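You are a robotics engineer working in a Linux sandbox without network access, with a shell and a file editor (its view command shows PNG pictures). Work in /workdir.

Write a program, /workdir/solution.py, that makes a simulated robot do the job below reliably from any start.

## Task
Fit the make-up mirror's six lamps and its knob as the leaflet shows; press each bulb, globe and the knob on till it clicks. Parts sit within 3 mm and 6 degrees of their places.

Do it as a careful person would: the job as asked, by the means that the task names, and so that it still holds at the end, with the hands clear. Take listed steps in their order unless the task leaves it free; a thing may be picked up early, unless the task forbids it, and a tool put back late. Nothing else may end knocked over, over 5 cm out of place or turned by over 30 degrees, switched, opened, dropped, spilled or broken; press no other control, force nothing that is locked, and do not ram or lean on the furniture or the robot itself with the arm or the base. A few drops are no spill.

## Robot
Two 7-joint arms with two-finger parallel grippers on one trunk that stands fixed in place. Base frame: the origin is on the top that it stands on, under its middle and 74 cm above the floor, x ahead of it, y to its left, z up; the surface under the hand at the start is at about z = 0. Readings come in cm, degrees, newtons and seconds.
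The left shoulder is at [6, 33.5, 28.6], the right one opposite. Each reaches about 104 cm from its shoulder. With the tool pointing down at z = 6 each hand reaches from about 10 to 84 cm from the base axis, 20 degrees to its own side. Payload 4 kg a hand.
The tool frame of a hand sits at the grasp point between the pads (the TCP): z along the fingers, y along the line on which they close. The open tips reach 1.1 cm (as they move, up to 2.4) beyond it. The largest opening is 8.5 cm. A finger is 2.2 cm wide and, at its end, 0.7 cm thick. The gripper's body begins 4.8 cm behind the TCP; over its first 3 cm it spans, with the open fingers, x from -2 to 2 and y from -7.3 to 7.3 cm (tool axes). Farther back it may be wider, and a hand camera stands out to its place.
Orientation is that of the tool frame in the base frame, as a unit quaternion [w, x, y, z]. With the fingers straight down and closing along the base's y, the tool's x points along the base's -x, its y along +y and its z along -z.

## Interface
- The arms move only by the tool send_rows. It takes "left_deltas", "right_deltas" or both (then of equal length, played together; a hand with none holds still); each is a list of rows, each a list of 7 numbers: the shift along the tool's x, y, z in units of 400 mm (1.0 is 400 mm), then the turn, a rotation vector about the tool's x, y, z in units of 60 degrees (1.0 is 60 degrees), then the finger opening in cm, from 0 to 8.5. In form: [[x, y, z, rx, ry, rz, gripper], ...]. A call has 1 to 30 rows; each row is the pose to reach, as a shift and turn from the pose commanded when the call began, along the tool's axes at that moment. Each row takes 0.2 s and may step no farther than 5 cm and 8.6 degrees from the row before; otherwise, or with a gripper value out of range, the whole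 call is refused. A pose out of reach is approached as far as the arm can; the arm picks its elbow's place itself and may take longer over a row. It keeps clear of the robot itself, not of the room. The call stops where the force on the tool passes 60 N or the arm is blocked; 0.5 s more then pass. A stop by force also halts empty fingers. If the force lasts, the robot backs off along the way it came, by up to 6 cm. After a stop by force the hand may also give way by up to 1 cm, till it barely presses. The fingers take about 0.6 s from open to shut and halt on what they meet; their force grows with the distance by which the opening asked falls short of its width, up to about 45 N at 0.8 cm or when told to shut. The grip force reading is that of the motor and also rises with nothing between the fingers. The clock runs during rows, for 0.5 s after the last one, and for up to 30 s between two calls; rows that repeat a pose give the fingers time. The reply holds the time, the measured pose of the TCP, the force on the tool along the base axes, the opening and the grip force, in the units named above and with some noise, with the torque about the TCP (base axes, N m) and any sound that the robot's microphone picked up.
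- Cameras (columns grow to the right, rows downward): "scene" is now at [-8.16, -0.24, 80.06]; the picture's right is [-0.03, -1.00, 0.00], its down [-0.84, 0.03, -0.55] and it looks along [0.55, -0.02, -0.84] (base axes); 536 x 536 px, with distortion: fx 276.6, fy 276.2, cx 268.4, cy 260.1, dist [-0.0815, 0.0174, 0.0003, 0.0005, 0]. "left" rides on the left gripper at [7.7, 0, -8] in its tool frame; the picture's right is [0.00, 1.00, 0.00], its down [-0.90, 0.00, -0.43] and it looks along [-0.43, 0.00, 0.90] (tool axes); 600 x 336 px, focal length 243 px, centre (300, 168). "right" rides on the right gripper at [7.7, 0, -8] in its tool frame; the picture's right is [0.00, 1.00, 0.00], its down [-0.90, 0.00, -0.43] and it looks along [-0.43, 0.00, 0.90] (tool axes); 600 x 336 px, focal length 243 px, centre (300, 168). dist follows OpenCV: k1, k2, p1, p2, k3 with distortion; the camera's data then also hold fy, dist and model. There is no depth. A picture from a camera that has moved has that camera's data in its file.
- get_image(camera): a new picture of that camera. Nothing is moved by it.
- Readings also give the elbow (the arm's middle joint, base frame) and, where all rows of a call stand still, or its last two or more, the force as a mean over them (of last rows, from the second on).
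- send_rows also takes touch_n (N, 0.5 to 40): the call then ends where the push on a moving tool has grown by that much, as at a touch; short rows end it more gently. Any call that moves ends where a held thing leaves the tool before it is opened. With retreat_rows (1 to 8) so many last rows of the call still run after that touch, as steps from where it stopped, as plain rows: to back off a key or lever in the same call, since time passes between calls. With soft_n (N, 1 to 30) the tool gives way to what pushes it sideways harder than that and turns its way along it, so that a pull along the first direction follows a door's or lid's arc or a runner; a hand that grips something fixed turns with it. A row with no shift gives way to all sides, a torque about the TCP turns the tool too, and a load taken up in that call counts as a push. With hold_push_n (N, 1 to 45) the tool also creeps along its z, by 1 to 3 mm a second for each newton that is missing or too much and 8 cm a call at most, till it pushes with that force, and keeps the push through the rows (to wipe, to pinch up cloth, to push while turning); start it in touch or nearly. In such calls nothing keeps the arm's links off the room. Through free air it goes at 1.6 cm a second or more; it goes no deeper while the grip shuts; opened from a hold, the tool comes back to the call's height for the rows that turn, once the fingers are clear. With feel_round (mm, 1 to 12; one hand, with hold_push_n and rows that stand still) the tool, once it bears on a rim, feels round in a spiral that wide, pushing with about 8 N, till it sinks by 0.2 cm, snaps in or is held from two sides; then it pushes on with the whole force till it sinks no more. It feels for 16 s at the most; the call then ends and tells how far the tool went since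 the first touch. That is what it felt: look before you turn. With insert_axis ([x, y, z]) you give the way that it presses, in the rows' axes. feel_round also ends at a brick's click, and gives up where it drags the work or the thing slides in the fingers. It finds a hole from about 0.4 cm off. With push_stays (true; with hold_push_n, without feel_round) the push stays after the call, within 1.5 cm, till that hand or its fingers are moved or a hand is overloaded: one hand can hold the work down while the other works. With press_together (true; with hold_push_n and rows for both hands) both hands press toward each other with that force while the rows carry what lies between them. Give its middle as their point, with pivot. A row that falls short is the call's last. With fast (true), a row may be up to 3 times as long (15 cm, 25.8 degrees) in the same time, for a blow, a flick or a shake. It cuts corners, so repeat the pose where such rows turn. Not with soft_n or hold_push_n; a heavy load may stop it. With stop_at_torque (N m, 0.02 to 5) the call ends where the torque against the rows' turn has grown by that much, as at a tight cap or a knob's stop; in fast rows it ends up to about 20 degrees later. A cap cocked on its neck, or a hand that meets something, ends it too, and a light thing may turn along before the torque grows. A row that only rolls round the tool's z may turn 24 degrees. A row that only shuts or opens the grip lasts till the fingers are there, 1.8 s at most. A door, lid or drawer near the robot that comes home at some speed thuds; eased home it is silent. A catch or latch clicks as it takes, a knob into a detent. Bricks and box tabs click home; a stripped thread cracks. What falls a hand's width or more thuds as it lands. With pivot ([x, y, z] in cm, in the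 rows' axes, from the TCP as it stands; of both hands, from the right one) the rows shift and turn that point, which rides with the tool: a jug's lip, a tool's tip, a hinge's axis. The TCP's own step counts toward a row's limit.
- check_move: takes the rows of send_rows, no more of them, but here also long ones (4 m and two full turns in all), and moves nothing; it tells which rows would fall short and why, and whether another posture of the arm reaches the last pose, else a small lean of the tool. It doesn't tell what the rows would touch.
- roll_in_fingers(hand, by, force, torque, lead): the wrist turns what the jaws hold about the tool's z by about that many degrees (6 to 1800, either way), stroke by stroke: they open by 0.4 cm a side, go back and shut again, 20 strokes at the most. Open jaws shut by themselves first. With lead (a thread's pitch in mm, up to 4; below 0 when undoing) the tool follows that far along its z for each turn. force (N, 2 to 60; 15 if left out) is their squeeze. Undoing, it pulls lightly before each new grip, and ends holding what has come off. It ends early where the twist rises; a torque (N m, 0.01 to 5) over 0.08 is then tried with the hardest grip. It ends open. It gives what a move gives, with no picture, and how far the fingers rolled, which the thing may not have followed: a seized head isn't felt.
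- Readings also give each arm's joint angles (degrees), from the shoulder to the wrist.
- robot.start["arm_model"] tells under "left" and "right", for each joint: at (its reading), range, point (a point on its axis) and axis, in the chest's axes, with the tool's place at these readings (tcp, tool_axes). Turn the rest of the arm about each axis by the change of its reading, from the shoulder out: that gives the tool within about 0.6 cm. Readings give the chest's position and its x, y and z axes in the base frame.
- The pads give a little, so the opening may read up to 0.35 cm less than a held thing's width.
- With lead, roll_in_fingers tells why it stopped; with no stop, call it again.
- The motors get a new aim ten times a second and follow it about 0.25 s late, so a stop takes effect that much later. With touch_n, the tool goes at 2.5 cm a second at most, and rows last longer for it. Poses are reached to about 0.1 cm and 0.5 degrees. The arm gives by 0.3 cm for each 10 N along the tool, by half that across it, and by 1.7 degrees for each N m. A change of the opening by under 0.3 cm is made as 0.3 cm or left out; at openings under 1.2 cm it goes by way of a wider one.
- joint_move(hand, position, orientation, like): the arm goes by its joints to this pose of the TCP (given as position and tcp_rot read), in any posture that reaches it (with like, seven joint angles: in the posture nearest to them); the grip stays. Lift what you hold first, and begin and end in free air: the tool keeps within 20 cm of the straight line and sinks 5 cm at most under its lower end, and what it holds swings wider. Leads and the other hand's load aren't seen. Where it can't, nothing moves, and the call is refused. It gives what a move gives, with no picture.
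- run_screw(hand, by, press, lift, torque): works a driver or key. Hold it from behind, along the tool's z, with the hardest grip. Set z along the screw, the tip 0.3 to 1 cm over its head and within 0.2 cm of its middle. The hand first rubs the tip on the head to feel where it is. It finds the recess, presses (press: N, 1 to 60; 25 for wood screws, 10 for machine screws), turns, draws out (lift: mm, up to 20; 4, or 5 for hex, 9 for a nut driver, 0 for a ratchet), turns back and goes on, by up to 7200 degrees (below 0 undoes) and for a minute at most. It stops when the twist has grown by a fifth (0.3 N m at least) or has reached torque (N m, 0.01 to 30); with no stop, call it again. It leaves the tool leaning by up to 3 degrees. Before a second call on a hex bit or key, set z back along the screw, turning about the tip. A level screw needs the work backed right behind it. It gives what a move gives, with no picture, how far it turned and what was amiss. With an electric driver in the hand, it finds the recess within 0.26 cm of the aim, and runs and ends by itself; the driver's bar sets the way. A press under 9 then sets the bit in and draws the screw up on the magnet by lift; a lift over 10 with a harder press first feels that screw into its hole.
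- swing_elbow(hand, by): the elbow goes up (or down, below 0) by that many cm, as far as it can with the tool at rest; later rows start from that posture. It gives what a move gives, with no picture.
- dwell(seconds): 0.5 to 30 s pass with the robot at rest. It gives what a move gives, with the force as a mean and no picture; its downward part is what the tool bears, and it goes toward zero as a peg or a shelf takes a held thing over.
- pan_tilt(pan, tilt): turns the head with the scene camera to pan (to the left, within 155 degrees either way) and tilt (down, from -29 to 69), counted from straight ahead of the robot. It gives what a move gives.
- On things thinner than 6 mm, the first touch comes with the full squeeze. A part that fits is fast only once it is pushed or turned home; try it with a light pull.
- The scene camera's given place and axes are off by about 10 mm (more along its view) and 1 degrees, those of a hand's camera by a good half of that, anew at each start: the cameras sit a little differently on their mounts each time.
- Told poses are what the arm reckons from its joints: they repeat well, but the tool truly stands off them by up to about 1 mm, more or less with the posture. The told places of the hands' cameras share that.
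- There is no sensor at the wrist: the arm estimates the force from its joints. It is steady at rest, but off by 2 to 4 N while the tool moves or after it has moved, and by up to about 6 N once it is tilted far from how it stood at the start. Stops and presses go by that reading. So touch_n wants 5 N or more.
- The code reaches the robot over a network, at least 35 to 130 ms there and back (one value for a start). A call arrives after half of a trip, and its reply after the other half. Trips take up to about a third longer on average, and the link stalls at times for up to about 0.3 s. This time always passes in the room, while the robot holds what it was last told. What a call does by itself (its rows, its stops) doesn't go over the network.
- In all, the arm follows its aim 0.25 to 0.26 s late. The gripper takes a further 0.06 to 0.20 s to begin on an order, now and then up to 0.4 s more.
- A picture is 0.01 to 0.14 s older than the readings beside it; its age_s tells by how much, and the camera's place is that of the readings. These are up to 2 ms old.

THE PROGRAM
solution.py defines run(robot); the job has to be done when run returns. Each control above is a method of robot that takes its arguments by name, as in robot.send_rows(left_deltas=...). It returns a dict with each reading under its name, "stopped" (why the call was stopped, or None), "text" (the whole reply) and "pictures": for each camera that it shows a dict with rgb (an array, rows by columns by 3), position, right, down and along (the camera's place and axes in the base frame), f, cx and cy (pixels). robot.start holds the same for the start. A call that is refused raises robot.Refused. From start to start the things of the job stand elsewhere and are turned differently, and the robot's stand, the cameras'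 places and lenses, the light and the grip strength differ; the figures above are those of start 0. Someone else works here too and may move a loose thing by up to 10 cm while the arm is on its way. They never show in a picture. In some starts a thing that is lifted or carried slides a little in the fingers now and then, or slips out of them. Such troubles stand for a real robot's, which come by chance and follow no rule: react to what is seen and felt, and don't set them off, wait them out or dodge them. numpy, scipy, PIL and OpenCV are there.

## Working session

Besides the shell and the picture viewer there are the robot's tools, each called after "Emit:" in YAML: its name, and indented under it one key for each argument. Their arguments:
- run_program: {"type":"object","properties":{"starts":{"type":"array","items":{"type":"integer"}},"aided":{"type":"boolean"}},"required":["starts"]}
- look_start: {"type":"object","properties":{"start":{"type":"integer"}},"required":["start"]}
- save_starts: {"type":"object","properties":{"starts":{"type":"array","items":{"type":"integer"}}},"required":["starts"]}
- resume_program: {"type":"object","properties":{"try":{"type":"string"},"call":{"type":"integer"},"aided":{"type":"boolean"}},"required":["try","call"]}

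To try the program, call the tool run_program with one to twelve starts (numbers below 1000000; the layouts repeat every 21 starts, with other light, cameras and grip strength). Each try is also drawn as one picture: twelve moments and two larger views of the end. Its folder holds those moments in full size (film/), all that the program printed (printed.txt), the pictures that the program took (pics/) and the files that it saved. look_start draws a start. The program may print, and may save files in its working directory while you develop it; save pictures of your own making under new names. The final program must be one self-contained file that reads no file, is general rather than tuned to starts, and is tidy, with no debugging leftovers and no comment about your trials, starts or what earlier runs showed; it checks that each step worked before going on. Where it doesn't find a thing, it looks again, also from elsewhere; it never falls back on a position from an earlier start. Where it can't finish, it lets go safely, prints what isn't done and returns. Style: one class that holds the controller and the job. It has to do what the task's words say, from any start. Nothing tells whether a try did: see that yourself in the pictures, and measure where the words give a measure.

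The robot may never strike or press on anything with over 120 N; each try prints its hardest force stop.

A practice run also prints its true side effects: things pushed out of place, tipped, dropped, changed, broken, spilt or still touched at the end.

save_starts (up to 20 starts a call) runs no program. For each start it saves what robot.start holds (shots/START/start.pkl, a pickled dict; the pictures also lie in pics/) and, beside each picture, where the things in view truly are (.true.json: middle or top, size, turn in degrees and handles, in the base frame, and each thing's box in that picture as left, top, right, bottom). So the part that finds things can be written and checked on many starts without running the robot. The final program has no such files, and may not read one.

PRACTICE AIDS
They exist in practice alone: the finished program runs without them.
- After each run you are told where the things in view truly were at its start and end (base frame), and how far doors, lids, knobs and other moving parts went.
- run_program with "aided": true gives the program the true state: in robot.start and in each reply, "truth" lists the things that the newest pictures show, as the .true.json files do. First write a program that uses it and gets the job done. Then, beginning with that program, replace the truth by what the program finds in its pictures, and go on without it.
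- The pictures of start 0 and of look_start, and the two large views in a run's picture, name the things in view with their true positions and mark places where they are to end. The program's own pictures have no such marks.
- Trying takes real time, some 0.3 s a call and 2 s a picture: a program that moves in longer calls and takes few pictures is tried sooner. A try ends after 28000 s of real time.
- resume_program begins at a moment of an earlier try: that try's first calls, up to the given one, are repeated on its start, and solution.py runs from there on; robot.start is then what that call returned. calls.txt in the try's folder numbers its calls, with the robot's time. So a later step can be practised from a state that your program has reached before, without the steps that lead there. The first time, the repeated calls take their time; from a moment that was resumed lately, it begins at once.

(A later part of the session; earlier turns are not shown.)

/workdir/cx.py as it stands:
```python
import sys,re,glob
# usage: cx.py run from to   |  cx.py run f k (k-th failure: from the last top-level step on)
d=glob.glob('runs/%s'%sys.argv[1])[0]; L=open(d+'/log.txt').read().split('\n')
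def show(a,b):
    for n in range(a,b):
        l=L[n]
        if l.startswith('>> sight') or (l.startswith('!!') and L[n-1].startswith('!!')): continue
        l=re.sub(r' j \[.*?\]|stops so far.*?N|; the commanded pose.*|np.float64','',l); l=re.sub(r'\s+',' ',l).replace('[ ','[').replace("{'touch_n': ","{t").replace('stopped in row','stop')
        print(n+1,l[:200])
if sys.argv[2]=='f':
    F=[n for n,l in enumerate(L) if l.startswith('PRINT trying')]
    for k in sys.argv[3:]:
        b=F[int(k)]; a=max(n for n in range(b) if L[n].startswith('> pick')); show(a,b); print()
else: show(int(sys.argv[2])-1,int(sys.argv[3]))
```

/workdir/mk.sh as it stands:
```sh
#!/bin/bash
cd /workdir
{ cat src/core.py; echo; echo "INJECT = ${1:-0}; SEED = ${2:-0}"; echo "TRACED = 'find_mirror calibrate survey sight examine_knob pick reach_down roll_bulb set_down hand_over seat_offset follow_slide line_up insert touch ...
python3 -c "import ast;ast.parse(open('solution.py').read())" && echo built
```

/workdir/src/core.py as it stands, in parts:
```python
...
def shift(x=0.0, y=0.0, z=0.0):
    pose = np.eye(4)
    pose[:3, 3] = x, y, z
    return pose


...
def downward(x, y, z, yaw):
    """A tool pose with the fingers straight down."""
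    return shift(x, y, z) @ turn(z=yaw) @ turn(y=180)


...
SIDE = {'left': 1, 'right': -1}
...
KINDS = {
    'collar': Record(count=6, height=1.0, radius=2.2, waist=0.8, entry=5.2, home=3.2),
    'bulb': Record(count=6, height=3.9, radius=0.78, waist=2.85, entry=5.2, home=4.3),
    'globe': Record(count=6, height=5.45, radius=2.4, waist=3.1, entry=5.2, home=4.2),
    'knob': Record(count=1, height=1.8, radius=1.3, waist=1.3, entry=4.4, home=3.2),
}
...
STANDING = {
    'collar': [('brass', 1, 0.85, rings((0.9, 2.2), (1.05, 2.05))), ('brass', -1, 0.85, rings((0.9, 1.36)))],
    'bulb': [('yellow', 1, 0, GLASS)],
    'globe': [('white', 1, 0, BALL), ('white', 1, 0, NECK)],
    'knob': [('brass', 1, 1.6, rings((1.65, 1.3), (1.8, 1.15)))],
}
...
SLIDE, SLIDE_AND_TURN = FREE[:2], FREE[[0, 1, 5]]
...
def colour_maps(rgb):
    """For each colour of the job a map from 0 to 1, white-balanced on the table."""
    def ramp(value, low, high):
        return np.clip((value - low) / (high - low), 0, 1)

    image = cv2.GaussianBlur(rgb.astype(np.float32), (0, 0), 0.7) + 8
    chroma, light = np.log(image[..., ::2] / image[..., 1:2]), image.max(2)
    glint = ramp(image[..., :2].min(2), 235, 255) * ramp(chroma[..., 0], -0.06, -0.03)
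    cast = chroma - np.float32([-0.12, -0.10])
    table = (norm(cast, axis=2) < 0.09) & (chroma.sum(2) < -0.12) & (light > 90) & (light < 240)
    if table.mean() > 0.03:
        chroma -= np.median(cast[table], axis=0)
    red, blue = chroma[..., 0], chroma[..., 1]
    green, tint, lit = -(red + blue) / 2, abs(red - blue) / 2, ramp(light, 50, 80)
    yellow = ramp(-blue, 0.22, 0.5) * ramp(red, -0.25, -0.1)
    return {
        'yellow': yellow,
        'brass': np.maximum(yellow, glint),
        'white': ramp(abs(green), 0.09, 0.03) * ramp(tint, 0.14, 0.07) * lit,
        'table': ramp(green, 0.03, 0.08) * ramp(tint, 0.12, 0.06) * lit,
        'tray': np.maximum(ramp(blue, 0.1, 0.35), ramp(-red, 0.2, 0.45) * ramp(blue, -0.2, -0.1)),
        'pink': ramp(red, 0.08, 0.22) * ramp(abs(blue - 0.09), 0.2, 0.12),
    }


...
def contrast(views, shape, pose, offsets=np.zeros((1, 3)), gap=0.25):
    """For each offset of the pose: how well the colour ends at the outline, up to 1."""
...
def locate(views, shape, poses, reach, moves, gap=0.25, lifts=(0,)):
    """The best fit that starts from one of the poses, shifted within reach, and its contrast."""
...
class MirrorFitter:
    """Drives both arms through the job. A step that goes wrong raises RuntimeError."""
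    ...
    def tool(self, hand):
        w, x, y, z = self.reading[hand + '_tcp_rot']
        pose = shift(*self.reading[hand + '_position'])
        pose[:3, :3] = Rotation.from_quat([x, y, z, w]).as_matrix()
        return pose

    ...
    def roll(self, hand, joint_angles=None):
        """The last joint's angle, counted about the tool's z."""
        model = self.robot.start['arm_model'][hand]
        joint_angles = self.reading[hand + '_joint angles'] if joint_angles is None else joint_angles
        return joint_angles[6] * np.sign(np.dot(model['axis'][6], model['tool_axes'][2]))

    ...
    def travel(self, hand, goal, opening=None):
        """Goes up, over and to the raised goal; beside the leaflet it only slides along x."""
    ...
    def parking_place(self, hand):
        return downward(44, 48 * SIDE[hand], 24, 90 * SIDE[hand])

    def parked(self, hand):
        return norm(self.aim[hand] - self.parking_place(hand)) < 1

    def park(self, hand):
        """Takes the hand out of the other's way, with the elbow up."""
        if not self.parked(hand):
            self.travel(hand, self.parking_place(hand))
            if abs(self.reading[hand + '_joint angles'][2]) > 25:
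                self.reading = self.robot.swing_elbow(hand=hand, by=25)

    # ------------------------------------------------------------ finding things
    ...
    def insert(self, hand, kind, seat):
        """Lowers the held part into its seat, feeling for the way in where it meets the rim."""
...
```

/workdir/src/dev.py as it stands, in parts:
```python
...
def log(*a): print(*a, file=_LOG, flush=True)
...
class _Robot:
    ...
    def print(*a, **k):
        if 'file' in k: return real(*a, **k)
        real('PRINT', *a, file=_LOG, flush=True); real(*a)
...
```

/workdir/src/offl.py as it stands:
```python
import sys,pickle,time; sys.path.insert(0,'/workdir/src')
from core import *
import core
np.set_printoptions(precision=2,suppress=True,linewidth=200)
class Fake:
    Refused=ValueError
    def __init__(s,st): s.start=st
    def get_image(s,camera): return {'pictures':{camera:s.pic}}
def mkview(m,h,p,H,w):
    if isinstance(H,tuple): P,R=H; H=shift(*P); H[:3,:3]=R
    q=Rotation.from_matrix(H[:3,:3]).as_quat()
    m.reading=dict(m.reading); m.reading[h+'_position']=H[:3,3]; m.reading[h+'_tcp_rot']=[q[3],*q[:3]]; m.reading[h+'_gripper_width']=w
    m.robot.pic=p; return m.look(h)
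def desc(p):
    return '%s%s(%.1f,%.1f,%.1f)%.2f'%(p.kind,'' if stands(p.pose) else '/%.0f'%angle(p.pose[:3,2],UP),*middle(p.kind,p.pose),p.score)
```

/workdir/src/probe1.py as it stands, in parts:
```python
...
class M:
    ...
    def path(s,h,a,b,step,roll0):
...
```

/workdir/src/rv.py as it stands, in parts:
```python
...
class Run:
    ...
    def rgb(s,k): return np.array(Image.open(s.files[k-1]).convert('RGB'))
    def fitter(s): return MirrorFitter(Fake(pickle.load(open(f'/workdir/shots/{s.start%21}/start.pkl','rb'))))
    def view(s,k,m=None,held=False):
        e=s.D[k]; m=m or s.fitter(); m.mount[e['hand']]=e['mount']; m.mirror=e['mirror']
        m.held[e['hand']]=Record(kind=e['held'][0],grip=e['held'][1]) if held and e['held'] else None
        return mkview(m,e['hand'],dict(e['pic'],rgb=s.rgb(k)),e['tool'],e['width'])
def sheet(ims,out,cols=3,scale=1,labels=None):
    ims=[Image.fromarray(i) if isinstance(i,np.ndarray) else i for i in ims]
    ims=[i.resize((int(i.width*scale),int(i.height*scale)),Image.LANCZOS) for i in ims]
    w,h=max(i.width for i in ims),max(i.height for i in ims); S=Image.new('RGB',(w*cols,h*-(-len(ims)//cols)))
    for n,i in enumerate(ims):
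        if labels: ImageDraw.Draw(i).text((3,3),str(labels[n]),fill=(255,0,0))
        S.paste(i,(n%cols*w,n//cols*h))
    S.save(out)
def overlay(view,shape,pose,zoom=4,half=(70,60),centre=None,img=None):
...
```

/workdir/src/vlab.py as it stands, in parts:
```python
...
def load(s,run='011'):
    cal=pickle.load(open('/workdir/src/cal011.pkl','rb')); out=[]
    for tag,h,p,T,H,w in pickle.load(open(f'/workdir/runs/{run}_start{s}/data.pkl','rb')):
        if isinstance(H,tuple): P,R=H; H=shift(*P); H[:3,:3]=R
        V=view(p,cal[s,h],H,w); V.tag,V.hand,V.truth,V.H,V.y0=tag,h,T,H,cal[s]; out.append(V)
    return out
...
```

```bash
cd /workdir && for d in runs/024_start* runs/018_start*; do python3 - $d <<'EOF'
import sys,re
d=sys.argv[1]; J={'l':[],'r':[]}; sw=0
for l in open(d+'/log.txt'):
    m=re.match(r'  #\d+ [\d.]+ (\w*) +([lr]) \[.* j \[([^]]*)\]',l)
    if m: J[m.group(2)].append(int(m.group(3).split()[0])); sw+=m.group(1)=='swing_elbow'
print(d,'j3 l',min(J['l']),max(J['l']),'r',min(J['r']),max(J['r']),'swings',sw)
EOF
done; python3 -c "
import pickle;s=pickle.load(open('/workdir/shots/0/start.pkl','rb'));print(s['arm_model']['left']['range'],s['arm_model']['right']['range'])"
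```

```text
runs/024_start100 j3 l 71 170 r -21 65 swings 45
runs/024_start101 j3 l -37 54 r -18 48 swings 2
runs/024_start102 j3 l -39 50 r -24 52 swings 1
runs/024_start103 j3 l -22 57 r -57 48 swings 1
runs/024_start104 j3 l -23 45 r -17 54 swings 0
runs/024_start105 j3 l -26 49 r -15 52 swings 0
runs/024_start106 j3 l -37 55 r -46 52 swings 3
runs/024_start107 j3 l -58 48 r -32 54 swings 4
runs/024_start108 j3 l -53 49 r -23 48 swings 3
runs/024_start109 j3 l -29 40 r -44 49 swings 1
runs/024_start110 j3 l -29 54 r -25 47 swings 1
runs/024_start111 j3 l -21 53 r -39 44 swings 1
runs/018_start13 j3 l -51 40 r -20 61 swings 4
runs/018_start14 j3 l -36 56 r -24 53 swings 0
runs/018_start15 j3 l -35 41 r -22 50 swings 1
runs/018_start16 j3 l -36 38 r -21 73 swings 6
runs/018_start17 j3 l -70 50 r -8 66 swings 6
runs/018_start18 j3 l -46 55 r -8 66 swings 4
runs/018_start19 j3 l -21 63 r -30 53 swings 2
runs/018_start2 j3 l -24 56 r -18 51 swings 0
runs/018_start20 j3 l -36 44 r -23 50 swings 3
runs/018_start22 j3 l -68 56 r -22 48 swings 1
runs/018_start24 j3 l -34 56 r -23 52 swings 0
runs/018_start31 j3 l -21 56 r -40 46 swings 1
[[-175.0, 175.0], [-126.0, 126.0], [-175.0, 175.0], [2.0, 145.0], [-175.0, 175.0], [-117.0, 117.0], [-175.0, 175.0]] [[-175.0, 175.0], [-126.0, 126.0], [-175.0, 175.0], [2.0, 145.0], [-175.0, 175.0], [-117.0, 117.0], [-175.0, 175.0]]
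```

Emit:
save_starts:
  starts: [100,121,142,163,184,205,226,247,268,289,200,201,202,203,204,206,207,208,209,210]

```text
shots/100: start.pkl, pics/000_scene.true.json, pics/000_right.true.json, pics/000_left.true.json
shots/121: start.pkl, pics/000_scene.true.json, pics/000_right.true.json, pics/000_left.true.json
shots/142: start.pkl, pics/000_scene.true.json, pics/000_right.true.json, pics/000_left.true.json
shots/163: start.pkl, pics/000_scene.true.json, pics/000_right.true.json, pics/000_left.true.json
shots/184: start.pkl, pics/000_scene.true.json, pics/000_right.true.json, pics/000_left.true.json
shots/205: start.pkl, pics/000_scene.true.json, pics/000_right.true.json, pics/000_left.true.json
shots/226: start.pkl, pics/000_scene.true.json, pics/000_right.true.json, pics/000_left.true.json
shots/247: start.pkl, pics/000_scene.true.json, pics/000_right.true.json, pics/000_left.true.json
shots/268: start.pkl, pics/000_scene.true.json, pics/000_right.true.json, pics/000_left.true.json
shots/289: start.pkl, pics/000_scene.true.json, pics/000_right.true.json, pics/000_left.true.json
shots/200: start.pkl, pics/000_scene.true.json, pics/000_right.true.json, pics/000_left.true.json
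shots/201: start.pkl, pics/000_scene.true.json, pics/000_right.true.json, pics/000_left.true.json
shots/202: start.pkl, pics/000_scene.true.json, pics/000_right.true.json, pics/000_left.true.json
shots/203: start.pkl, pics/000_scene.true.json, pics/000_right.true.json, pics/000_left.true.json
shots/204: start.pkl, pics/000_scene.true.json, pics/000_right.true.json, pics/000_left.true.json
shots/206: start.pkl, pics/000_scene.true.json, pics/000_right.true.json, pics/000_left.true.json
shots/207: start.pkl, pics/000_scene.true.json, pics/000_right.true.json, pics/000_left.true.json
shots/208: start.pkl, pics/000_scene.true.json, pics/000_right.true.json, pics/000_left.true.json
shots/209: start.pkl, pics/000_scene.true.json, pics/000_right.true.json, pics/000_left.true.json
shots/210: start.pkl, pics/000_scene.true.json, pics/000_right.true.json, pics/000_left.true.json
```

```bash
cd /workdir && python3 - <<'EOF'
import pickle,glob,numpy as np
np.set_printoptions(precision=0,suppress=True,linewidth=200)
for n in sorted(int(d.split('/')[-1]) for d in glob.glob('shots/*') if d.split('/')[-1].isdigit()):
    s=pickle.load(open(f'shots/{n}/start.pkl','rb'))
    print(n,*[x for h in ('left','right') for x in (np.array(s[h+'_position']),np.array(s[h+'_joint angles']))],np.array(s['chest position']))
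EOF
head -5 runs/024_start100/log.txt | cut -c1-300
```

```text
0 [43. 16. 35.] [  3.  15. -28.  82.   7.  85. 149.] [37. -9. 33.] [ 22.  12. -20.  89.   4.  80. 138.] [-0.  0. 29.]
1 [48. 25. 30.] [-33.  34. -74.  86.  33.  85. 139.] [ 43. -16.  28.] [ -7.  21. -44.  93.  15.  72. 140.] [-0.  0. 29.]
2 [43. 17. 31.] [ -2.  15. -33.  90.   8.  77. 148.] [ 43. -16.  32.] [ -8.  19. -45.  87.  13.  80. 143.] [ 0.  0. 29.]
3 [43. 17. 27.] [ -4.  19. -36.  95.  12.  70. 145.] [ 51. -20.  25.] [-14.  32. -50.  85.  25.  75. 141.] [ 0. -0. 29.]
4 [45. 38. 31.] [  45.   20.   71.   94.  -19.   80. -151.] [37. -6. 33.] [ 31.  15. -13.  86.   4.  79. 136.] [ 0. -0. 29.]
5 [40. 23. 30.] [-40.  30. -86.  99.  30.  81. 129.] [ 43. -16.  35.] [ -8.  18. -45.  83.  13.  84. 143.] [-0.  0. 29.]
6 [44. 14. 33.] [  4.  18. -31.  84.   9.  81. 145.] [ 43. -16.  29.] [ -7.  20. -44.  92.  14.  74. 141.] [-0.  0. 29.]
7 [48. 26. 26.] [-30.  30. -60.  93.  27.  73. 145.] [ 42. -18.  34.] [-14.  17. -49.  87.  13.  82. 144.] [ 0.  0. 29.]
8 [42. 19. 33.] [-26.  21. -66.  89.  19.  82. 139.] [ 44. -14.  30.] [ -1.  20. -38.  87.  12.  77. 142.] [ 0.  0. 29.]
9 [42. 18. 33.] [ -7.  15. -39.  88.  10.  80. 147.] [ 43. -15.  30.] [ -0.  19. -36.  88.  12.  76. 143.] [-0. -0. 29.]
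10 [43. 17. 31.] [ -2.  16. -33.  90.   9.  77. 148.] [ 41. -21.  36.] [-22.  13. -52.  88.  10.  84. 150.] [-0. -0. 29.]
11 [47. 27. 30.] [-22.  21. -43.  88.  14.  77. 157.] [ 45. -10.  31.] [ 10.  23. -31.  80.  12.  80. 139.] [-0.  0. 29.]
12 [44. 14. 35.] [  5.  17. -30.  80.   8.  85. 146.] [ 44. -13.  34.] [  0.  20. -39.  80.  13.  84. 141.] [-0.  0. 29.]
13 [50. 38. 35.] [  28.   22.   53.   77.  -18.   89. -157.] [45. -8. 32.] [ 19.  22. -19.  77.   7.  82. 142.] [-0. -0. 29.]
14 [43. 16. 26.] [ -5.  22. -41.  95.  15.  69. 140.] [ 44. -13.  29.] [  4.  22. -35.  86.  13.  76. 140.] [ 0.  0. 29.]
15 [49. 40. 34.] [  30.   24.   62.   81.  -21.   87. -150.] [ 53. -10.  25.] [  9.  36. -33.  72.  19.  77. 140.] [-0. -0. 29.]
16 [54. 38. 28.] [  24.   29.   48.   82.  -22.   79. -155.] [38. -1. 30.] [ 43.  20.  -2.  83.   1.  77. 134.] [-0. -0. 29.]
17 [39. 24. 34.] [-44.  34. -99.  93.  34.  92. 125.] [ 36. -10.  34.] [ 21.  10. -19.  89.   4.  81. 139.] [-0. -0. 29.]
18 [53. 34. 28.] [-37.  39. -67.  80.  36.  84. 151.] [36. -9. 35.] [ 22.  11. -19.  86.   4.  84. 138.] [-0.  0. 29.]
19 [44. 14. 27.] [ -0.  22. -37.  92.  14.  71. 140.] [ 49. -23.  30.] [-21.  29. -54.  83.  23.  80. 146.] [ 0.  0. 29.]
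20 [46. 29. 34.] [-38.  23. -64.  86.  20.  84. 154.] [ 44. -15.  25.] [ -1.  22. -37.  94.  14.  68. 140.] [ 0. -0. 29.]
100 [35. 30. 34.] [107. -29.  67. 104.  27.  89. 136.] [37. -6. 35.] [ 32.  14. -12.  83.   3.  83. 136.] [-0.  0. 29.]
121 [38. 26. 33.] [-52.  31. -99.  98.  30.  88. 130.] [ 54. -10.  25.] [  9.  36. -33.  71.  19.  78. 140.] [ 0. -0. 29.]
142 [47. 40. 29.] [  35.   25.   66.   92.  -23.   78. -147.] [38. -2. 34.] [ 44.  18.  -0.  79.   0.  83. 135.] [-0. -0. 29.]
163 [48. 45. 34.] [   7.   18.   33.   80.  -10.   84. -155.] [46. -6. 25.] [ 21.  28. -22.  83.  10.  71. 136.] [-0. -0. 29.]
184 [50. 44. 26.] [  19.   27.   50.   89.  -21.   74. -146.] [37. -5. 31.] [ 35.  16.  -9.  86.   3.  78. 136.] [-0.  0. 29.]
200 [46. 28. 34.] [-36.  25. -66.  84.  23.  85. 151.] [46. -5. 26.] [ 21.  28. -21.  81.  10.  73. 136.] [-0. -0. 29.]
201 [42. 18. 34.] [  4.  13. -24.  86.   6.  82. 152.] [ 42. -19.  36.] [-21.  18. -59.  84.  16.  86. 142.] [-0. -0. 29.]
202 [45. 38. 32.] [119. -45.  79.  91.  44.  97. 142.] [37. -4. 34.] [ 35.  17. -11.  80.   3.  83. 134.] [-0.  0. 29.]
203 [40. 22. 28.] [-37.  27. -79. 100.  28.  76. 132.] [ 43. -16.  32.] [ -8.  19. -45.  88.  13.  79. 143.] [ 0. -0. 29.]
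204 [44. 32. 31.] [-50.  30. -80.  93.  30.  82. 146.] [37. -4. 30.] [ 34.  17. -11.  88.   3.  75. 135.] [-0. -0. 29.]
205 [49. 47. 31.] [   6.   22.   36.   82.  -13.   80. -150.] [37. -4. 28.] [ 39.  18.  -6.  89.   2.  73. 135.] [-0. -0. 29.]
206 [47. 27. 32.] [-34.  27. -66.  85.  25.  84. 148.] [ 44. -14.  29.] [  1.  21. -36.  89.  13.  74. 141.] [-0.  0. 29.]
207 [42. 19. 26.] [ -9.  18. -40.  98.  12.  68. 146.] [ 45. -11.  32.] [  6.  22. -35.  81.  13.  81. 139.] [ 0. -0. 29.]
208 [43. 15. 29.] [  2.  19. -32.  91.  10.  73. 144.] [ 49. -24.  32.] [-26.  30. -63.  81.  26.  85. 144.] [-0.  0. 29.]
209 [54. 41. 26.] [  12.   28.   34.   82.  -16.   75. -157.] [ 45. -10.  30.] [  8.  23. -33.  82.  13.  78. 138.] [-0. -0. 29.]
210 [41. 21. 31.] [ -7.  12. -32.  95.   6.  76. 154.] [ 43. -16.  27.] [ -5.  20. -40.  95.  14.  70. 142.] [ 0. -0. 29.]
226 [50. 40. 33.] [  19.   22.   42.   81.  -14.   83. -157.] [38. -1. 29.] [ 43.  20.  -3.  86.   1.  74. 134.] [-0. -0. 29.]
247 [51. 42. 26.] [  30.   34.   69.   88.  -32.   80. -139.] [54. -9. 26.] [ 11.  35. -29.  70.  16.  79. 142.] [ 0. -0. 29.]
268 [45. 40. 32.] [  36.   19.   64.   92.  -17.   80. -150.] [38. -1. 32.] [ 44.  20.  -2.  81.   1.  80. 134.] [ 0.  0. 29.]
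289 [49. 46. 32.] [  23.   28.   64.   83.  -25.   85. -140.] [45. -9. 26.] [ 11.  25. -30.  86.  13.  72. 137.] [-0.  0. 29.]
PLAN {}
> clear_hands
  #1 3.4  l [44.04 48.01 24.  ] n14 err [0.04 0.01 0.  ] [-0.3  0.   0.2] F [-1 -2  1] w 8.53 j [114  70  85]  
  #2 5.1 swing_elbow l [44.02 47.99 24.01]  F [-1 -1  1] w 8.53 j [142  65 101] {'hand': 'left', 'by': 25} left hand out of reach, approached as far as the arm can: row 1
  #3 9.2  r [ 44.05 -47.89  24.03] n14 err [0.05 0.11 0.03] [-0.   0.2  0.1] F [-3  1 -1] w 8.53 j [ 21  65 119]  
```

```bash
cd /workdir && python3 - <<'EOF'
p='src/core.py'; s=open(p).read()
def rep(a,b):
    global s
    assert s.count(a)==1,(s.count(a),a)
    s=s.replace(a,b)
rep("""        \"\"\"Takes the hand out of the other's way, with the elbow up.\"\"\"
        if not self.parked(hand):
            self.travel(hand, self.parking_place(hand))
            if abs(self.reading[hand + '_joint angles'][2]) > 25:
                self.reading = self.robot.swing_elbow(hand=hand, by=25)
""","""        \"\"\"Takes the hand out of the other's way, and there brings the arm into its posture with the elbow up.\"\"\"
        if self.parked(hand):
            return
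        place, elbow_up = self.parking_place(hand), [21 * SIDE[hand], 25, 0, 90, 0, 65, 110]
        self.travel(hand, place)
        if abs(np.subtract(self.reading[hand + '_joint angles'], elbow_up)).max() > 25:
            orientation = np.roll(Rotation.from_matrix(place[:3, :3]).as_quat(), 1)
            self.reading = self.robot.joint_move(hand=hand, position=place[:3, 3].tolist(),
                                                 orientation=orientation.tolist(), like=elbow_up)
            self.aim[hand] = self.tool(hand)
""")
open(p,'w').write(s)
EOF
./mk.sh; cat >> solution.py <<'EOF'
def _run(self):
    J = lambda h: print(h, self.reading['t'], self.reading[h + '_position'], self.reading[h + '_joint angles'], self.reading[h + '_elbow'], self.reading.get('stopped'))
    for h in SIDE:
        J(h); self.park(h); J(h)
    for h in SIDE:
        self.travel(h, downward(56, 0, 14, 180)); J(h); self.park(h); J(h)
        self.reading = self.robot.swing_elbow(hand=h, by=-12); J(h)
        self.travel(h, downward(44, 40 * SIDE[h], 24, 90 * SIDE[h])); self.park(h); J(h)
MirrorFitter.run = _run
EOF
```

```text
built
```

Emit:
run_program:
  starts: [202]

```text
start 202: the program ran to its end; ended at 54 s after 16 calls; force stops 0; side effects: none; picture: runs/026_start202/film.png
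truly, at the start (base frame, cm): lamp collar middle [36.5, -27.5, 1.0], turned 90.0 degrees; lamp collar middle [44.0, -27.5, 1.0], turned 90.0 degrees; lamp collar middle [51.5, -27.5, 1.0], turned 90.0 degrees; lamp collar middle [36.5, 35.5, 1.0], turned 90.0 degrees; lamp collar middle [44.0, 35.5, 1.0], turned 90.0 degrees; lamp collar middle [53.1, 33.5, 1.0], turned 99.0 degrees; plug-in bulb middle [36.5, -21.3, 2.6], turned -180.0 degrees; opal globe middle [36.5, -34.9, 3.2], turned 90.0 degrees; plug-in bulb middle [44.0, -21.3, 2.6], turned 180.0 degrees; opal globe middle [44.0, -34.9, 3.2], turned 90.0 degrees; plug-in bulb middle [51.5, -21.3, 2.6], turned -180.0 degrees; opal globe middle [51.5, -34.9, 3.2], turned 90.0 degrees; plug-in bulb middle [26.6, 34.1, 0.8], turned 154.0 degrees; opal globe middle [36.5, 42.9, 3.2], turned 90.0 degrees; plug-in bulb middle [58.3, 31.2, 1.3], turned 120.0 degrees; opal globe middle [58.2, 43.6, 3.2], turned -11.0 degrees
truly, at the end (base frame, cm): lamp collar middle [36.5, -27.5, 1.0], turned 90.0 degrees; lamp collar middle [44.0, -27.5, 1.0], turned 90.0 degrees; lamp collar middle [51.5, -27.5, 1.0], turned 90.0 degrees; lamp collar middle [36.5, 35.5, 1.0], turned 90.0 degrees; lamp collar middle [44.0, 35.5, 1.0], turned 90.0 degrees; lamp collar middle [53.1, 33.5, 1.0], turned 99.0 degrees; plug-in bulb middle [36.5, -21.3, 2.6], turned -180.0 degrees; opal globe middle [36.5, -34.9, 3.2], turned 90.0 degrees; plug-in bulb middle [44.0, -21.3, 2.6], turned 180.0 degrees; opal globe middle [44.0, -34.9, 3.2], turned 90.0 degrees; plug-in bulb middle [51.5, -21.3, 2.6], turned -180.0 degrees; opal globe middle [51.5, -34.9, 3.2], turned 90.0 degrees; plug-in bulb middle [26.6, 34.1, 0.8], turned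 154.0 degrees; opal globe middle [36.5, 42.9, 3.2], turned 90.0 degrees; plug-in bulb middle [58.3, 31.2, 1.3], turned 120.0 degrees; opal globe middle [58.2, 43.6, 3.2], turned -11.0 degrees
left 0.0 [45.48, 38.24, 32.03] [119.4, -44.8, 79.1, 91.4, 44.1, 96.6, 141.8] [21.31, 57.9, 58.91] None
left 9.1 [43.96, 48.01, 24.0] [-3.5, 17.9, 24.3, 99.3, -8.1, 64.6, 120.3] [19.11, 34.4, 68.51] None
right 9.1 [37.44, -3.9, 34.35] [34.9, 16.6, -10.8, 80.5, 3.1, 83.3, 134.4] [16.1, -26.72, 68.89] None
right 13.2 [44.03, -47.86, 24.08] [-5.3, 17.7, 21.3, 99.0, -6.9, 64.7, 119.0] [18.91, -34.79, 68.59] None
left 16.8 [56.14, 0.04, 13.83] [49.7, 50.9, 35.9, 65.5, -28.1, 72.3, -15.8] [27.7, 8.32, 54.79] None
left 22.0 [43.99, 48.06, 23.95] [-4.2, 17.9, 23.5, 99.4, -8.0, 64.4, 119.9] [19.09, 34.5, 68.6] None
left 25.1 [44.03, 47.99, 23.98] [30.4, 45.8, 94.9, 100.4, -45.9, 86.2, 160.4] [33.01, 18.6, 57.5] None
left 32.2 [43.99, 48.01, 24.0] [-3.4, 18.1, 24.3, 99.0, -8.1, 64.9, 120.0] [19.3, 34.4, 68.5] None
right 36.5 [56.08, -0.13, 14.0] [49.2, 50.0, 34.5, 66.4, -27.2, 71.3, -15.9] [27.7, -8.8, 55.3] None
right 40.9 [43.9, -47.9, 23.93] [-19.3, 17.2, 3.3, 99.0, -1.4, 63.7, 112.7] [17.59, -37.58, 68.8] None
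right 44.7 [43.89, -47.93, 23.95] [30.2, 47.7, 97.2, 100.7, -47.5, 88.2, 162.1] [33.91, -18.19, 56.4] None
right 54.1 [44.04, -47.97, 23.98] [-27.6, 17.8, -7.8, 98.4, 2.7, 64.0, 109.2] [17.11, -39.39, 68.69] None
t 54.1 calls 16 clicks 0
```

```bash
cd /workdir && cut -c1-260 runs/025_start202/log.txt | grep -v PRINT; python3 cx.py 024_start102 f 0 1 | cut -c1-150
```

```text
260 > pick right collar(38.5,-37.9,1.0)0.81 grasp([38.48 -37.92 2.89] open 5.8 tilt 0 cost 2.2)
261  #151 239.8 r [38.47 -37.95 9.29] n12 err [-0.01 -0.03 0.05] [0. 0. -0.1] F [1 2 0] w 5.79 
263  [0. 1. 0. 0. 0. 0.]]
264  #152 pic 40 right
265  = moved [-0.03 0.05] turned 0.0 
266  #153 241.4 r [38.48 -37.91 9.25] n3 err [0.03 -0.04 0.01] [-0.1 0.1 0. ] F [0 1 0] w 5.79 
267 >> reach_down right collar(38.4,-37.9,1.0)0.81 grasp([38.45 -37.87 2.89] open 5.8 tilt 0 cost 2.1)
268  #154 243.9 r [38.44 -37.85 4.35] n10 err [-0.01 0.02 -0.02] [-0.2 0.2 0. ] F [-1 1 0] w 5.79 {t7} 
269 >>> sight right collar(38.4,-37.9,1.0)0.81
270  #155 pic 41 right
271  = moved [0.02 -0.01] turned 0.0 
272  #156 244.9 r [38.46 -37.85 4.39] n1 err [-0.01 0.03 0.02] [-0.1 0.1 0. ] F [-1 1 0] w 5.79 
273  #157 246.5 r [38.48 -37.89 2.87] n5 err [0.01 -0.01 -0.02] [-0.1 0.1 0. ] F [0 0 0] w 5.79 {t7} 
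274 >>> sight right collar(38.5,-37.9,1.0)0.81
275  #158 pic 42 right
276  = moved [-0.21 0.78] turned 0.0 
277 !! reach_down RuntimeError('the collar has moved')

305 > pick right collar(38.5,-37.9,1.0)0.79 grasp([38.47 -37.92 2.89] open 5.8 tilt 0 cost 2.6)
306  #177 278.8 l [44.18 47.97 23.94] n11 err [0.18 -0.03 -0.06] [-0.2 0.1 -0.2] F [1 -3 1] w 3.12 
307  #178 283.1 r [38.43 -37.83 9.23] n18 err [-0.04 0.09 -0.01] [0.1 0.1 -0. ] F [0 1 0] w 5.79 
309  [0. 1. 0. 0. 0. 0.]]
310  #179 pic 51 right
311  = moved [-0.02 0.12] turned 0.0 
312  #180 284.6 r [38.45 -37.85 9.22] n3 err [-0.01 -0.05 -0.02] [0.1 0.1 -0. ] F [0 1 0] w 5.79 
313 >> reach_down right collar(38.5,-37.8,1.0)0.79 grasp([38.46 -37.8 2.89] open 5.8 tilt 0 cost 2.2)
314  #181 287.2 r [38.43 -37.77 4.35] n10 err [-0.03 0.03 -0.02] [0.1 0.1 -0. ] F [0 1 1] w 5.79 {t7} 
315 >>> sight right collar(38.5,-37.8,1.0)0.79
316  #182 pic 52 right
317  = moved [-0.08 -0.02] turned 0.0 
318  #183 288.1 r [38.35 -37.74 4.37] n1 err [-0.02 0.08 0. ] [0.1 0.1 -0. ] F [0 0 0] w 5.79 
319  #184 289.8 r [38.41 -37.83 2.95] n5 err [0.04 -0.01 0.06] [0.1 0.1 -0. ] F [1 1 0] w 5.79 {t7} 
320 >>> sight right collar(38.4,-37.8,1.0)0.79
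321  #185 pic 53 right
322  = moved [0.72 0.46] turned 0.0 
323 !! reach_down RuntimeError('the collar has moved')
cut: runs/025_start202/log.txt: No such file or directory
```

```bash
cd /workdir && sed -i 's/elbow_up)).max() > 25:/elbow_up)).max() > 30:/' src/core.py && cat > /tmp/k5.py <<'EOF'
import sys; sys.path.insert(0,'/workdir/src')
from rv import *
r=Run('024_start102'); m=r.fitter(); ims=[]
for k in (41,42,53):
    v=r.view(k,m); p=shift(38.45,-37.86,.5)
    ims.append(overlay(v,STANDING['collar'],p,2,(130,90))); ims.append(overlay(v,STANDING['collar'],p,2,(130,90),img=np.dstack([v.maps['brass']*255]*3)))
    print(k,contrast([v],STANDING['collar'],p),locate([v],STANDING['collar'],[p],.75,SLIDE)[1])
sheet(ims[::2]+ims[1::2],'/workdir/v/s.png',3)
EOF
python3 /tmp/k5.py
```

```text
41 [0.86] 0.8781606097554051
42 [0.3] 0.3956042834690639
53 [0.27] 0.406527042388916
```

View /workdir/v/s.png

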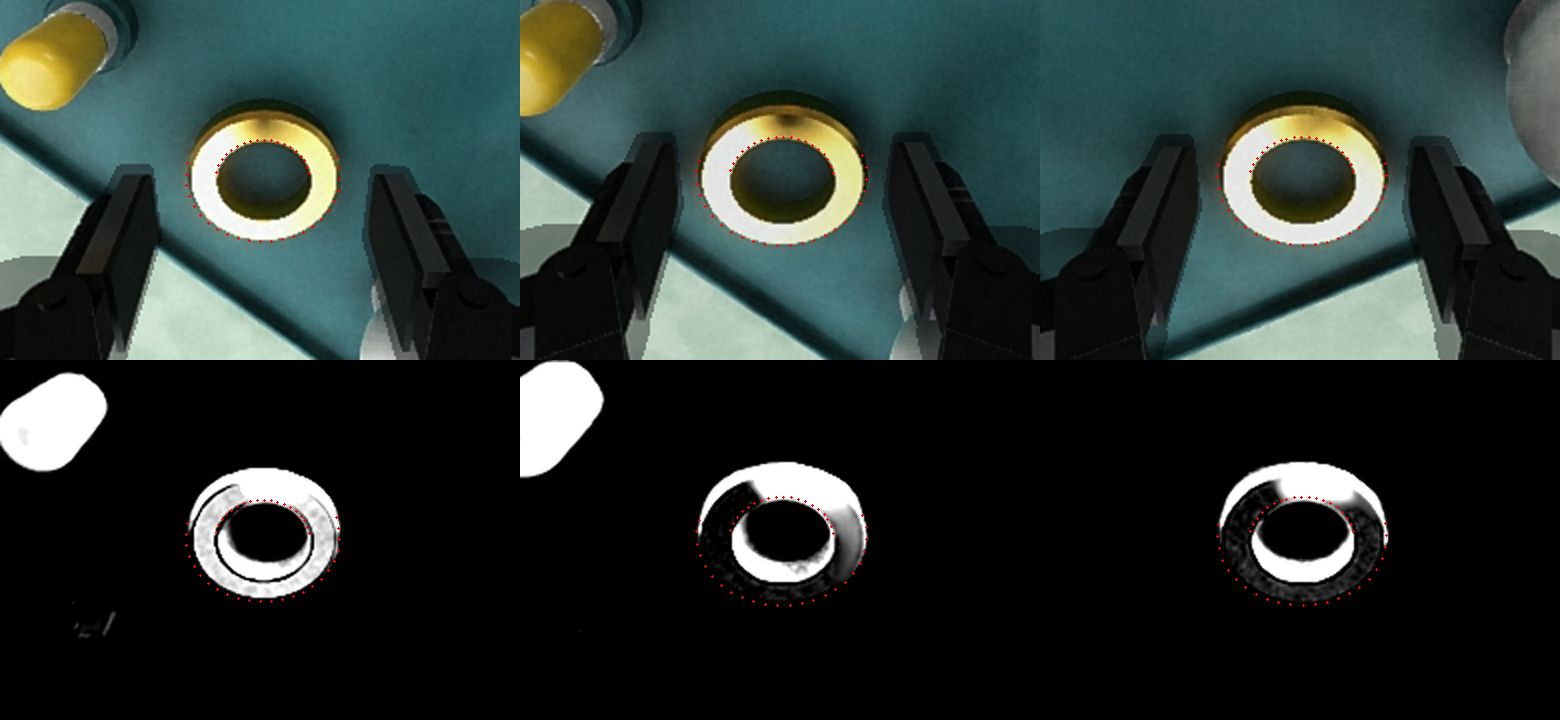

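```bash
cd /workdir && cat > /tmp/k6.py <<'EOF'
import sys; sys.path.insert(0,'/workdir/src')
from rv import *
r=Run('024_start102')
for k in (40,41,42,51,52,53):
    v=r.view(k); im=cv2.GaussianBlur(v.rgb.astype(np.float32),(0,0),1.5); m=im[...,:2].min(2); t=np.percentile(m,99.8); print(k,t,im[m>t-3].mean(0),(m>t-6).sum())
# plateau levels in all runs
for d in sorted(glob.glob('runs/024_start*')):
    r=Run(os.path.basename(d)); P=[]
    for k in list(r.D)[::2]:
        im=cv2.GaussianBlur(r.rgb(k).astype(np.float32),(0,0),1.5); m=im.min(2); t=np.percentile(m,99.9)
        if (m>t-4).sum()>700 and t>170: P.append(t)
    print(d,len(P),np.percentile(P,[0,10,50,100]).round())
EOF
python3 /tmp/k6.py
```

```text
40 241.19026 [240.45 242.45 236.78] 4774
41 245.7884 [244.7  246.76 238.16] 3672
42 226.94536 [225.82 227.68 217.34] 3585
51 235.53278 [234.39 236.35 232.99] 4930
52 235.35521 [233.79 235.68 231.73] 5770
53 228.49907 [226.86 228.63 223.35] 5878
runs/024_start100 131 [170. 233. 253. 255.]
runs/024_start101 32 [215. 235. 255. 255.]
runs/024_start102 52 [187. 226. 241. 255.]
runs/024_start103 43 [221. 235. 255. 255.]
runs/024_start104 34 [180. 228. 249. 255.]
runs/024_start105 42 [222. 231. 253. 255.]
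runs/024_start106 50 [199. 252. 254. 255.]
runs/024_start107 64 [178. 229. 244. 255.]
runs/024_start108 38 [230. 239. 254. 255.]
runs/024_start109 44 [184. 216. 236. 255.]
runs/024_start110 48 [205. 251. 255. 255.]
runs/024_start111 44 [185. 251. 255. 255.]
```

```bash
cd /workdir && cat > /tmp/k7.py <<'EOF'
import sys,re; sys.path.insert(0,'/workdir/src')
from rv import *
import core
old=core.colour_maps
def variant(mode):
    def maps(rgb):
        M=old(rgb)
        if mode==0: return M
        ramp=lambda v,a,b: np.clip((v-a)/(b-a),0,1)
        image=cv2.GaussianBlur(rgb.astype(np.float32),(0,0),.7)+8
        br=image[...,:2].min(2); top=max(np.percentile(br,99.8),225)
        g=ramp(br,top-28,top-10)*ramp(np.log(image[...,0]/image[...,1]),-.06,-.03)
        if mode==2: g=g*(1-M['table'])
        M['brass']=np.maximum(M['yellow'],g).astype(np.float32); return M
    return maps
R=[]
for d in sorted(glob.glob('runs/024_start*')+glob.glob('runs/018_start*')):
    r=Run(os.path.basename(d)); m=r.fitter(); L=open(d+'/log.txt').read().split('\n'); c=None
    for l in L:
        x=re.match(r'>+ sight \w+ (collar|knob)\(([^)]*)\)',l)
        if x: kind=x.group(1); c=np.array(x.group(2).split(','),float)
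        elif c is not None and ' pic ' in l:
            k=int(l.split()[2]); p=shift(*c-[0,0,KINDS[kind].height/2]); row=[]
            v=r.view(k,m)
            for mode in (0,1,2):
                v.maps=variant(mode)(v.rgb); q,s=locate([v],STANDING[kind],[p],.75,SLIDE); row+=[s,norm((q-p)[:2,3])]
            R.append(row); c=None
            if min(row[::2])<.55 or max(row[1::2])>.35: print(d[5:],k,kind,np.array(row),flush=True)
R=np.array(R); print(len(R),R.mean(0),(R[:,::2]<.6).sum(0),(R[:,1::2]>.3).sum(0))
EOF
python3 /tmp/k7.py
```

```text
018_start19 40 collar [0.44 0.16 0.98 0.11 0.91 0.14]
018_start2 40 collar [0.39 0.17 0.96 0.1  0.93 0.11]
018_start2 41 collar [0.53 0.09 0.97 0.08 0.94 0.08]
024_start100 221 knob [0.49 0.05 0.98 0.06 0.98 0.06]
024_start100 232 knob [0.54 0.14 0.85 0.1  0.85 0.09]
024_start102 42 collar [0.4  0.8  0.95 0.08 0.89 0.1 ]
024_start102 53 collar [0.41 0.82 0.97 0.05 0.88 0.07]
024_start104 101 knob [0.52 0.06 1.   0.07 0.96 0.07]
024_start105 41 collar [0.31 0.08 0.32 0.08 0.32 0.08]
024_start105 42 collar [0.32 0.72 0.32 0.71 0.31 0.72]
024_start107 166 knob [0.37 0.11 0.99 0.12 0.95 0.11]
024_start110 25 collar [0. 0. 0. 0. 0. 0.]
570 [0.97 0.07 0.99 0.07 0.98 0.07] [14  3  3] [4 1 1]
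```

```bash
cd /workdir && python3 - <<'EOF'
p='src/core.py'; s=open(p).read()
a="""    glint = ramp(image[..., :2].min(2), 235, 255) * ramp(chroma[..., 0], -0.06, -0.03)
"""
b="""    bright = image[..., :2].min(2)
    glint = ramp(bright - max(np.percentile(bright, 99.8), 225), -28, -10) * ramp(chroma[..., 0], -0.06, -0.03)
"""
assert a in s; s=s.replace(a,b); open(p,'w').write(s)
EOF
cat > /tmp/k5.py <<'EOF'
import sys; sys.path.insert(0,'/workdir/src')
from rv import *
r=Run('024_start105'); m=r.fitter(); ims=[]
for k in (40,41,42):
    v=r.view(k,m); print(v.maps['brass'].dtype)
    ims.append(v.rgb); ims.append((np.dstack([v.maps['brass']*255]*3)).astype(np.uint8))
    print(v.rgb[190:200,290:310].mean((0,1)), np.percentile(v.rgb[...,:2].min(2),99.8))
sheet(ims[::2]+ims[1::2],'/workdir/v/s.png',3,.85)
EOF
python3 /tmp/k5.py
```

```text
float32
[200.65 220.09 219.3 ] 255.0
float32
[65.04 90.34 86.19] 252.0
float32
[130.92 117.42  51.69] 247.0
```

View /workdir/v/s.png

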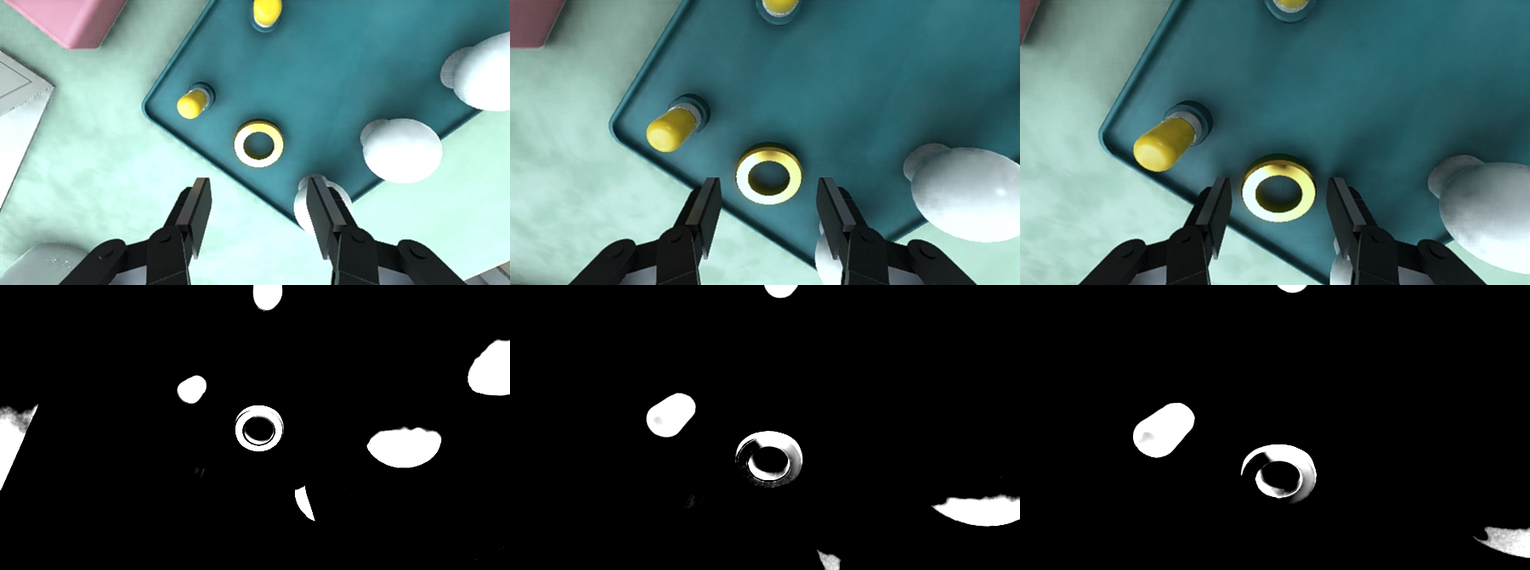

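```bash
cd /workdir && python3 - <<'EOF'
p='src/core.py'; s=open(p).read()
a=s[s.index("    image = cv2.GaussianBlur(rgb.astype"):s.index("    green, tint, lit =")]
b="""    image = cv2.GaussianBlur(rgb.astype(np.float32), (0, 0), 0.7) + 8
    chroma, light, bright = np.log(image[..., ::2] / image[..., 1:2]), image.max(2), image[..., :2].min(2)
    cast = chroma - np.float32([-0.12, -0.10])
    table = (norm(cast, axis=2) < 0.09) & (chroma.sum(2) < -0.12) & (light > 90) & (light < 240)
    red, blue = np.moveaxis(chroma - (np.median(cast[table], axis=0) if table.mean() > 0.03 else 0), 2, 0)
    glint = ramp(bright - max(np.percentile(bright, 99.8), 225), -28, -10)
    glint *= ramp(np.maximum(red, chroma[..., 0]), -0.06, -0.03)
"""
s=s.replace(a,b); open(p,'w').write(s)
EOF
sed -i 's/for mode in (0,1,2):/for mode in (0,):/' /tmp/k7.py; python3 /tmp/k7.py & python3 /tmp/t7.py 018_start13 018_start14 018_start15 018_start17 018_start18 018_start19 018_start22 018_start2 019_start4 019_start0 019_start1 | cut -c1-260; wait
```

```text
024_start110 25 collar [0. 0.]
570 [0.99 0.07] [1] [0]
018_start13 19 5s min {'collar': np.float64(0.87), 'bulb': np.float64(0.76), 'globe': np.float64(0.84), 'knob': np.float64(0.84)}
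018_start14 19 6s min {'collar': np.float64(0.82), 'bulb': np.float64(0.78), 'globe': np.float64(0.91), 'knob': np.float64(0.74)} FALSE knob(59.0,22.9,1.4)0.74
018_start15 19 5s min {'collar': np.float64(0.86), 'bulb': np.float64(0.8), 'globe': np.float64(0.9), 'knob': np.float64(0.73)} FALSE knob(58.4,37.6,1.4)0.73
018_start17 19 7s min {'collar': np.float64(0.87), 'bulb': np.float64(0.68), 'globe': np.float64(0.88), 'knob': np.float64(0.79)} FALSE bulb/90(30.8,35.5,0.8)0.68
018_start18 19 7s min {'collar': np.float64(0.77), 'bulb': np.float64(0.71), 'globe': np.float64(0.86), 'knob': np.float64(0.71)} FALSE bulb/90(60.8,31.4,1.3)0.75 FALSE knob(59.1,21.8,1.4)0.71
018_start19 19 6s min {'collar': np.float64(0.82), 'bulb': np.float64(0.68), 'globe': np.float64(0.85), 'knob': np.float64(0.77)}
018_start22 19 6s min {'collar': np.float64(0.73), 'bulb': np.float64(0.7), 'globe': np.float64(0.84), 'knob': np.float64(0.59)} FALSE bulb/90(23.9,32.8,0.8)0.74 OFF bulb/109(53.2,17.0,1.6)0.70 [-0.2   0.22 -0.28] t91 FALSE knob(36.0,26.9,1.4)0.59
018_start2 19 4s min {'collar': np.float64(0.85), 'bulb': np.float64(0.83), 'globe': np.float64(0.86), 'knob': np.float64(0.82)}
019_start4 19 5s min {'collar': np.float64(0.77), 'bulb': np.float64(0.84), 'globe': np.float64(0.86), 'knob': np.float64(0.64)} FALSE knob(52.3,50.9,0.9)0.64
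019_start0 19 6s min {'collar': np.float64(0.84), 'bulb': np.float64(0.76), 'globe': np.float64(0.88), 'knob': np.float64(0.7)} FALSE knob(58.0,25.4,1.4)0.70
019_start1 19 6s min {'collar': np.float64(0.84), 'bulb': np.float64(0.74), 'globe': np.float64(0.89), 'knob': np.float64(0.72)} FALSE knob(35.7,26.8,1.4)0.72
```

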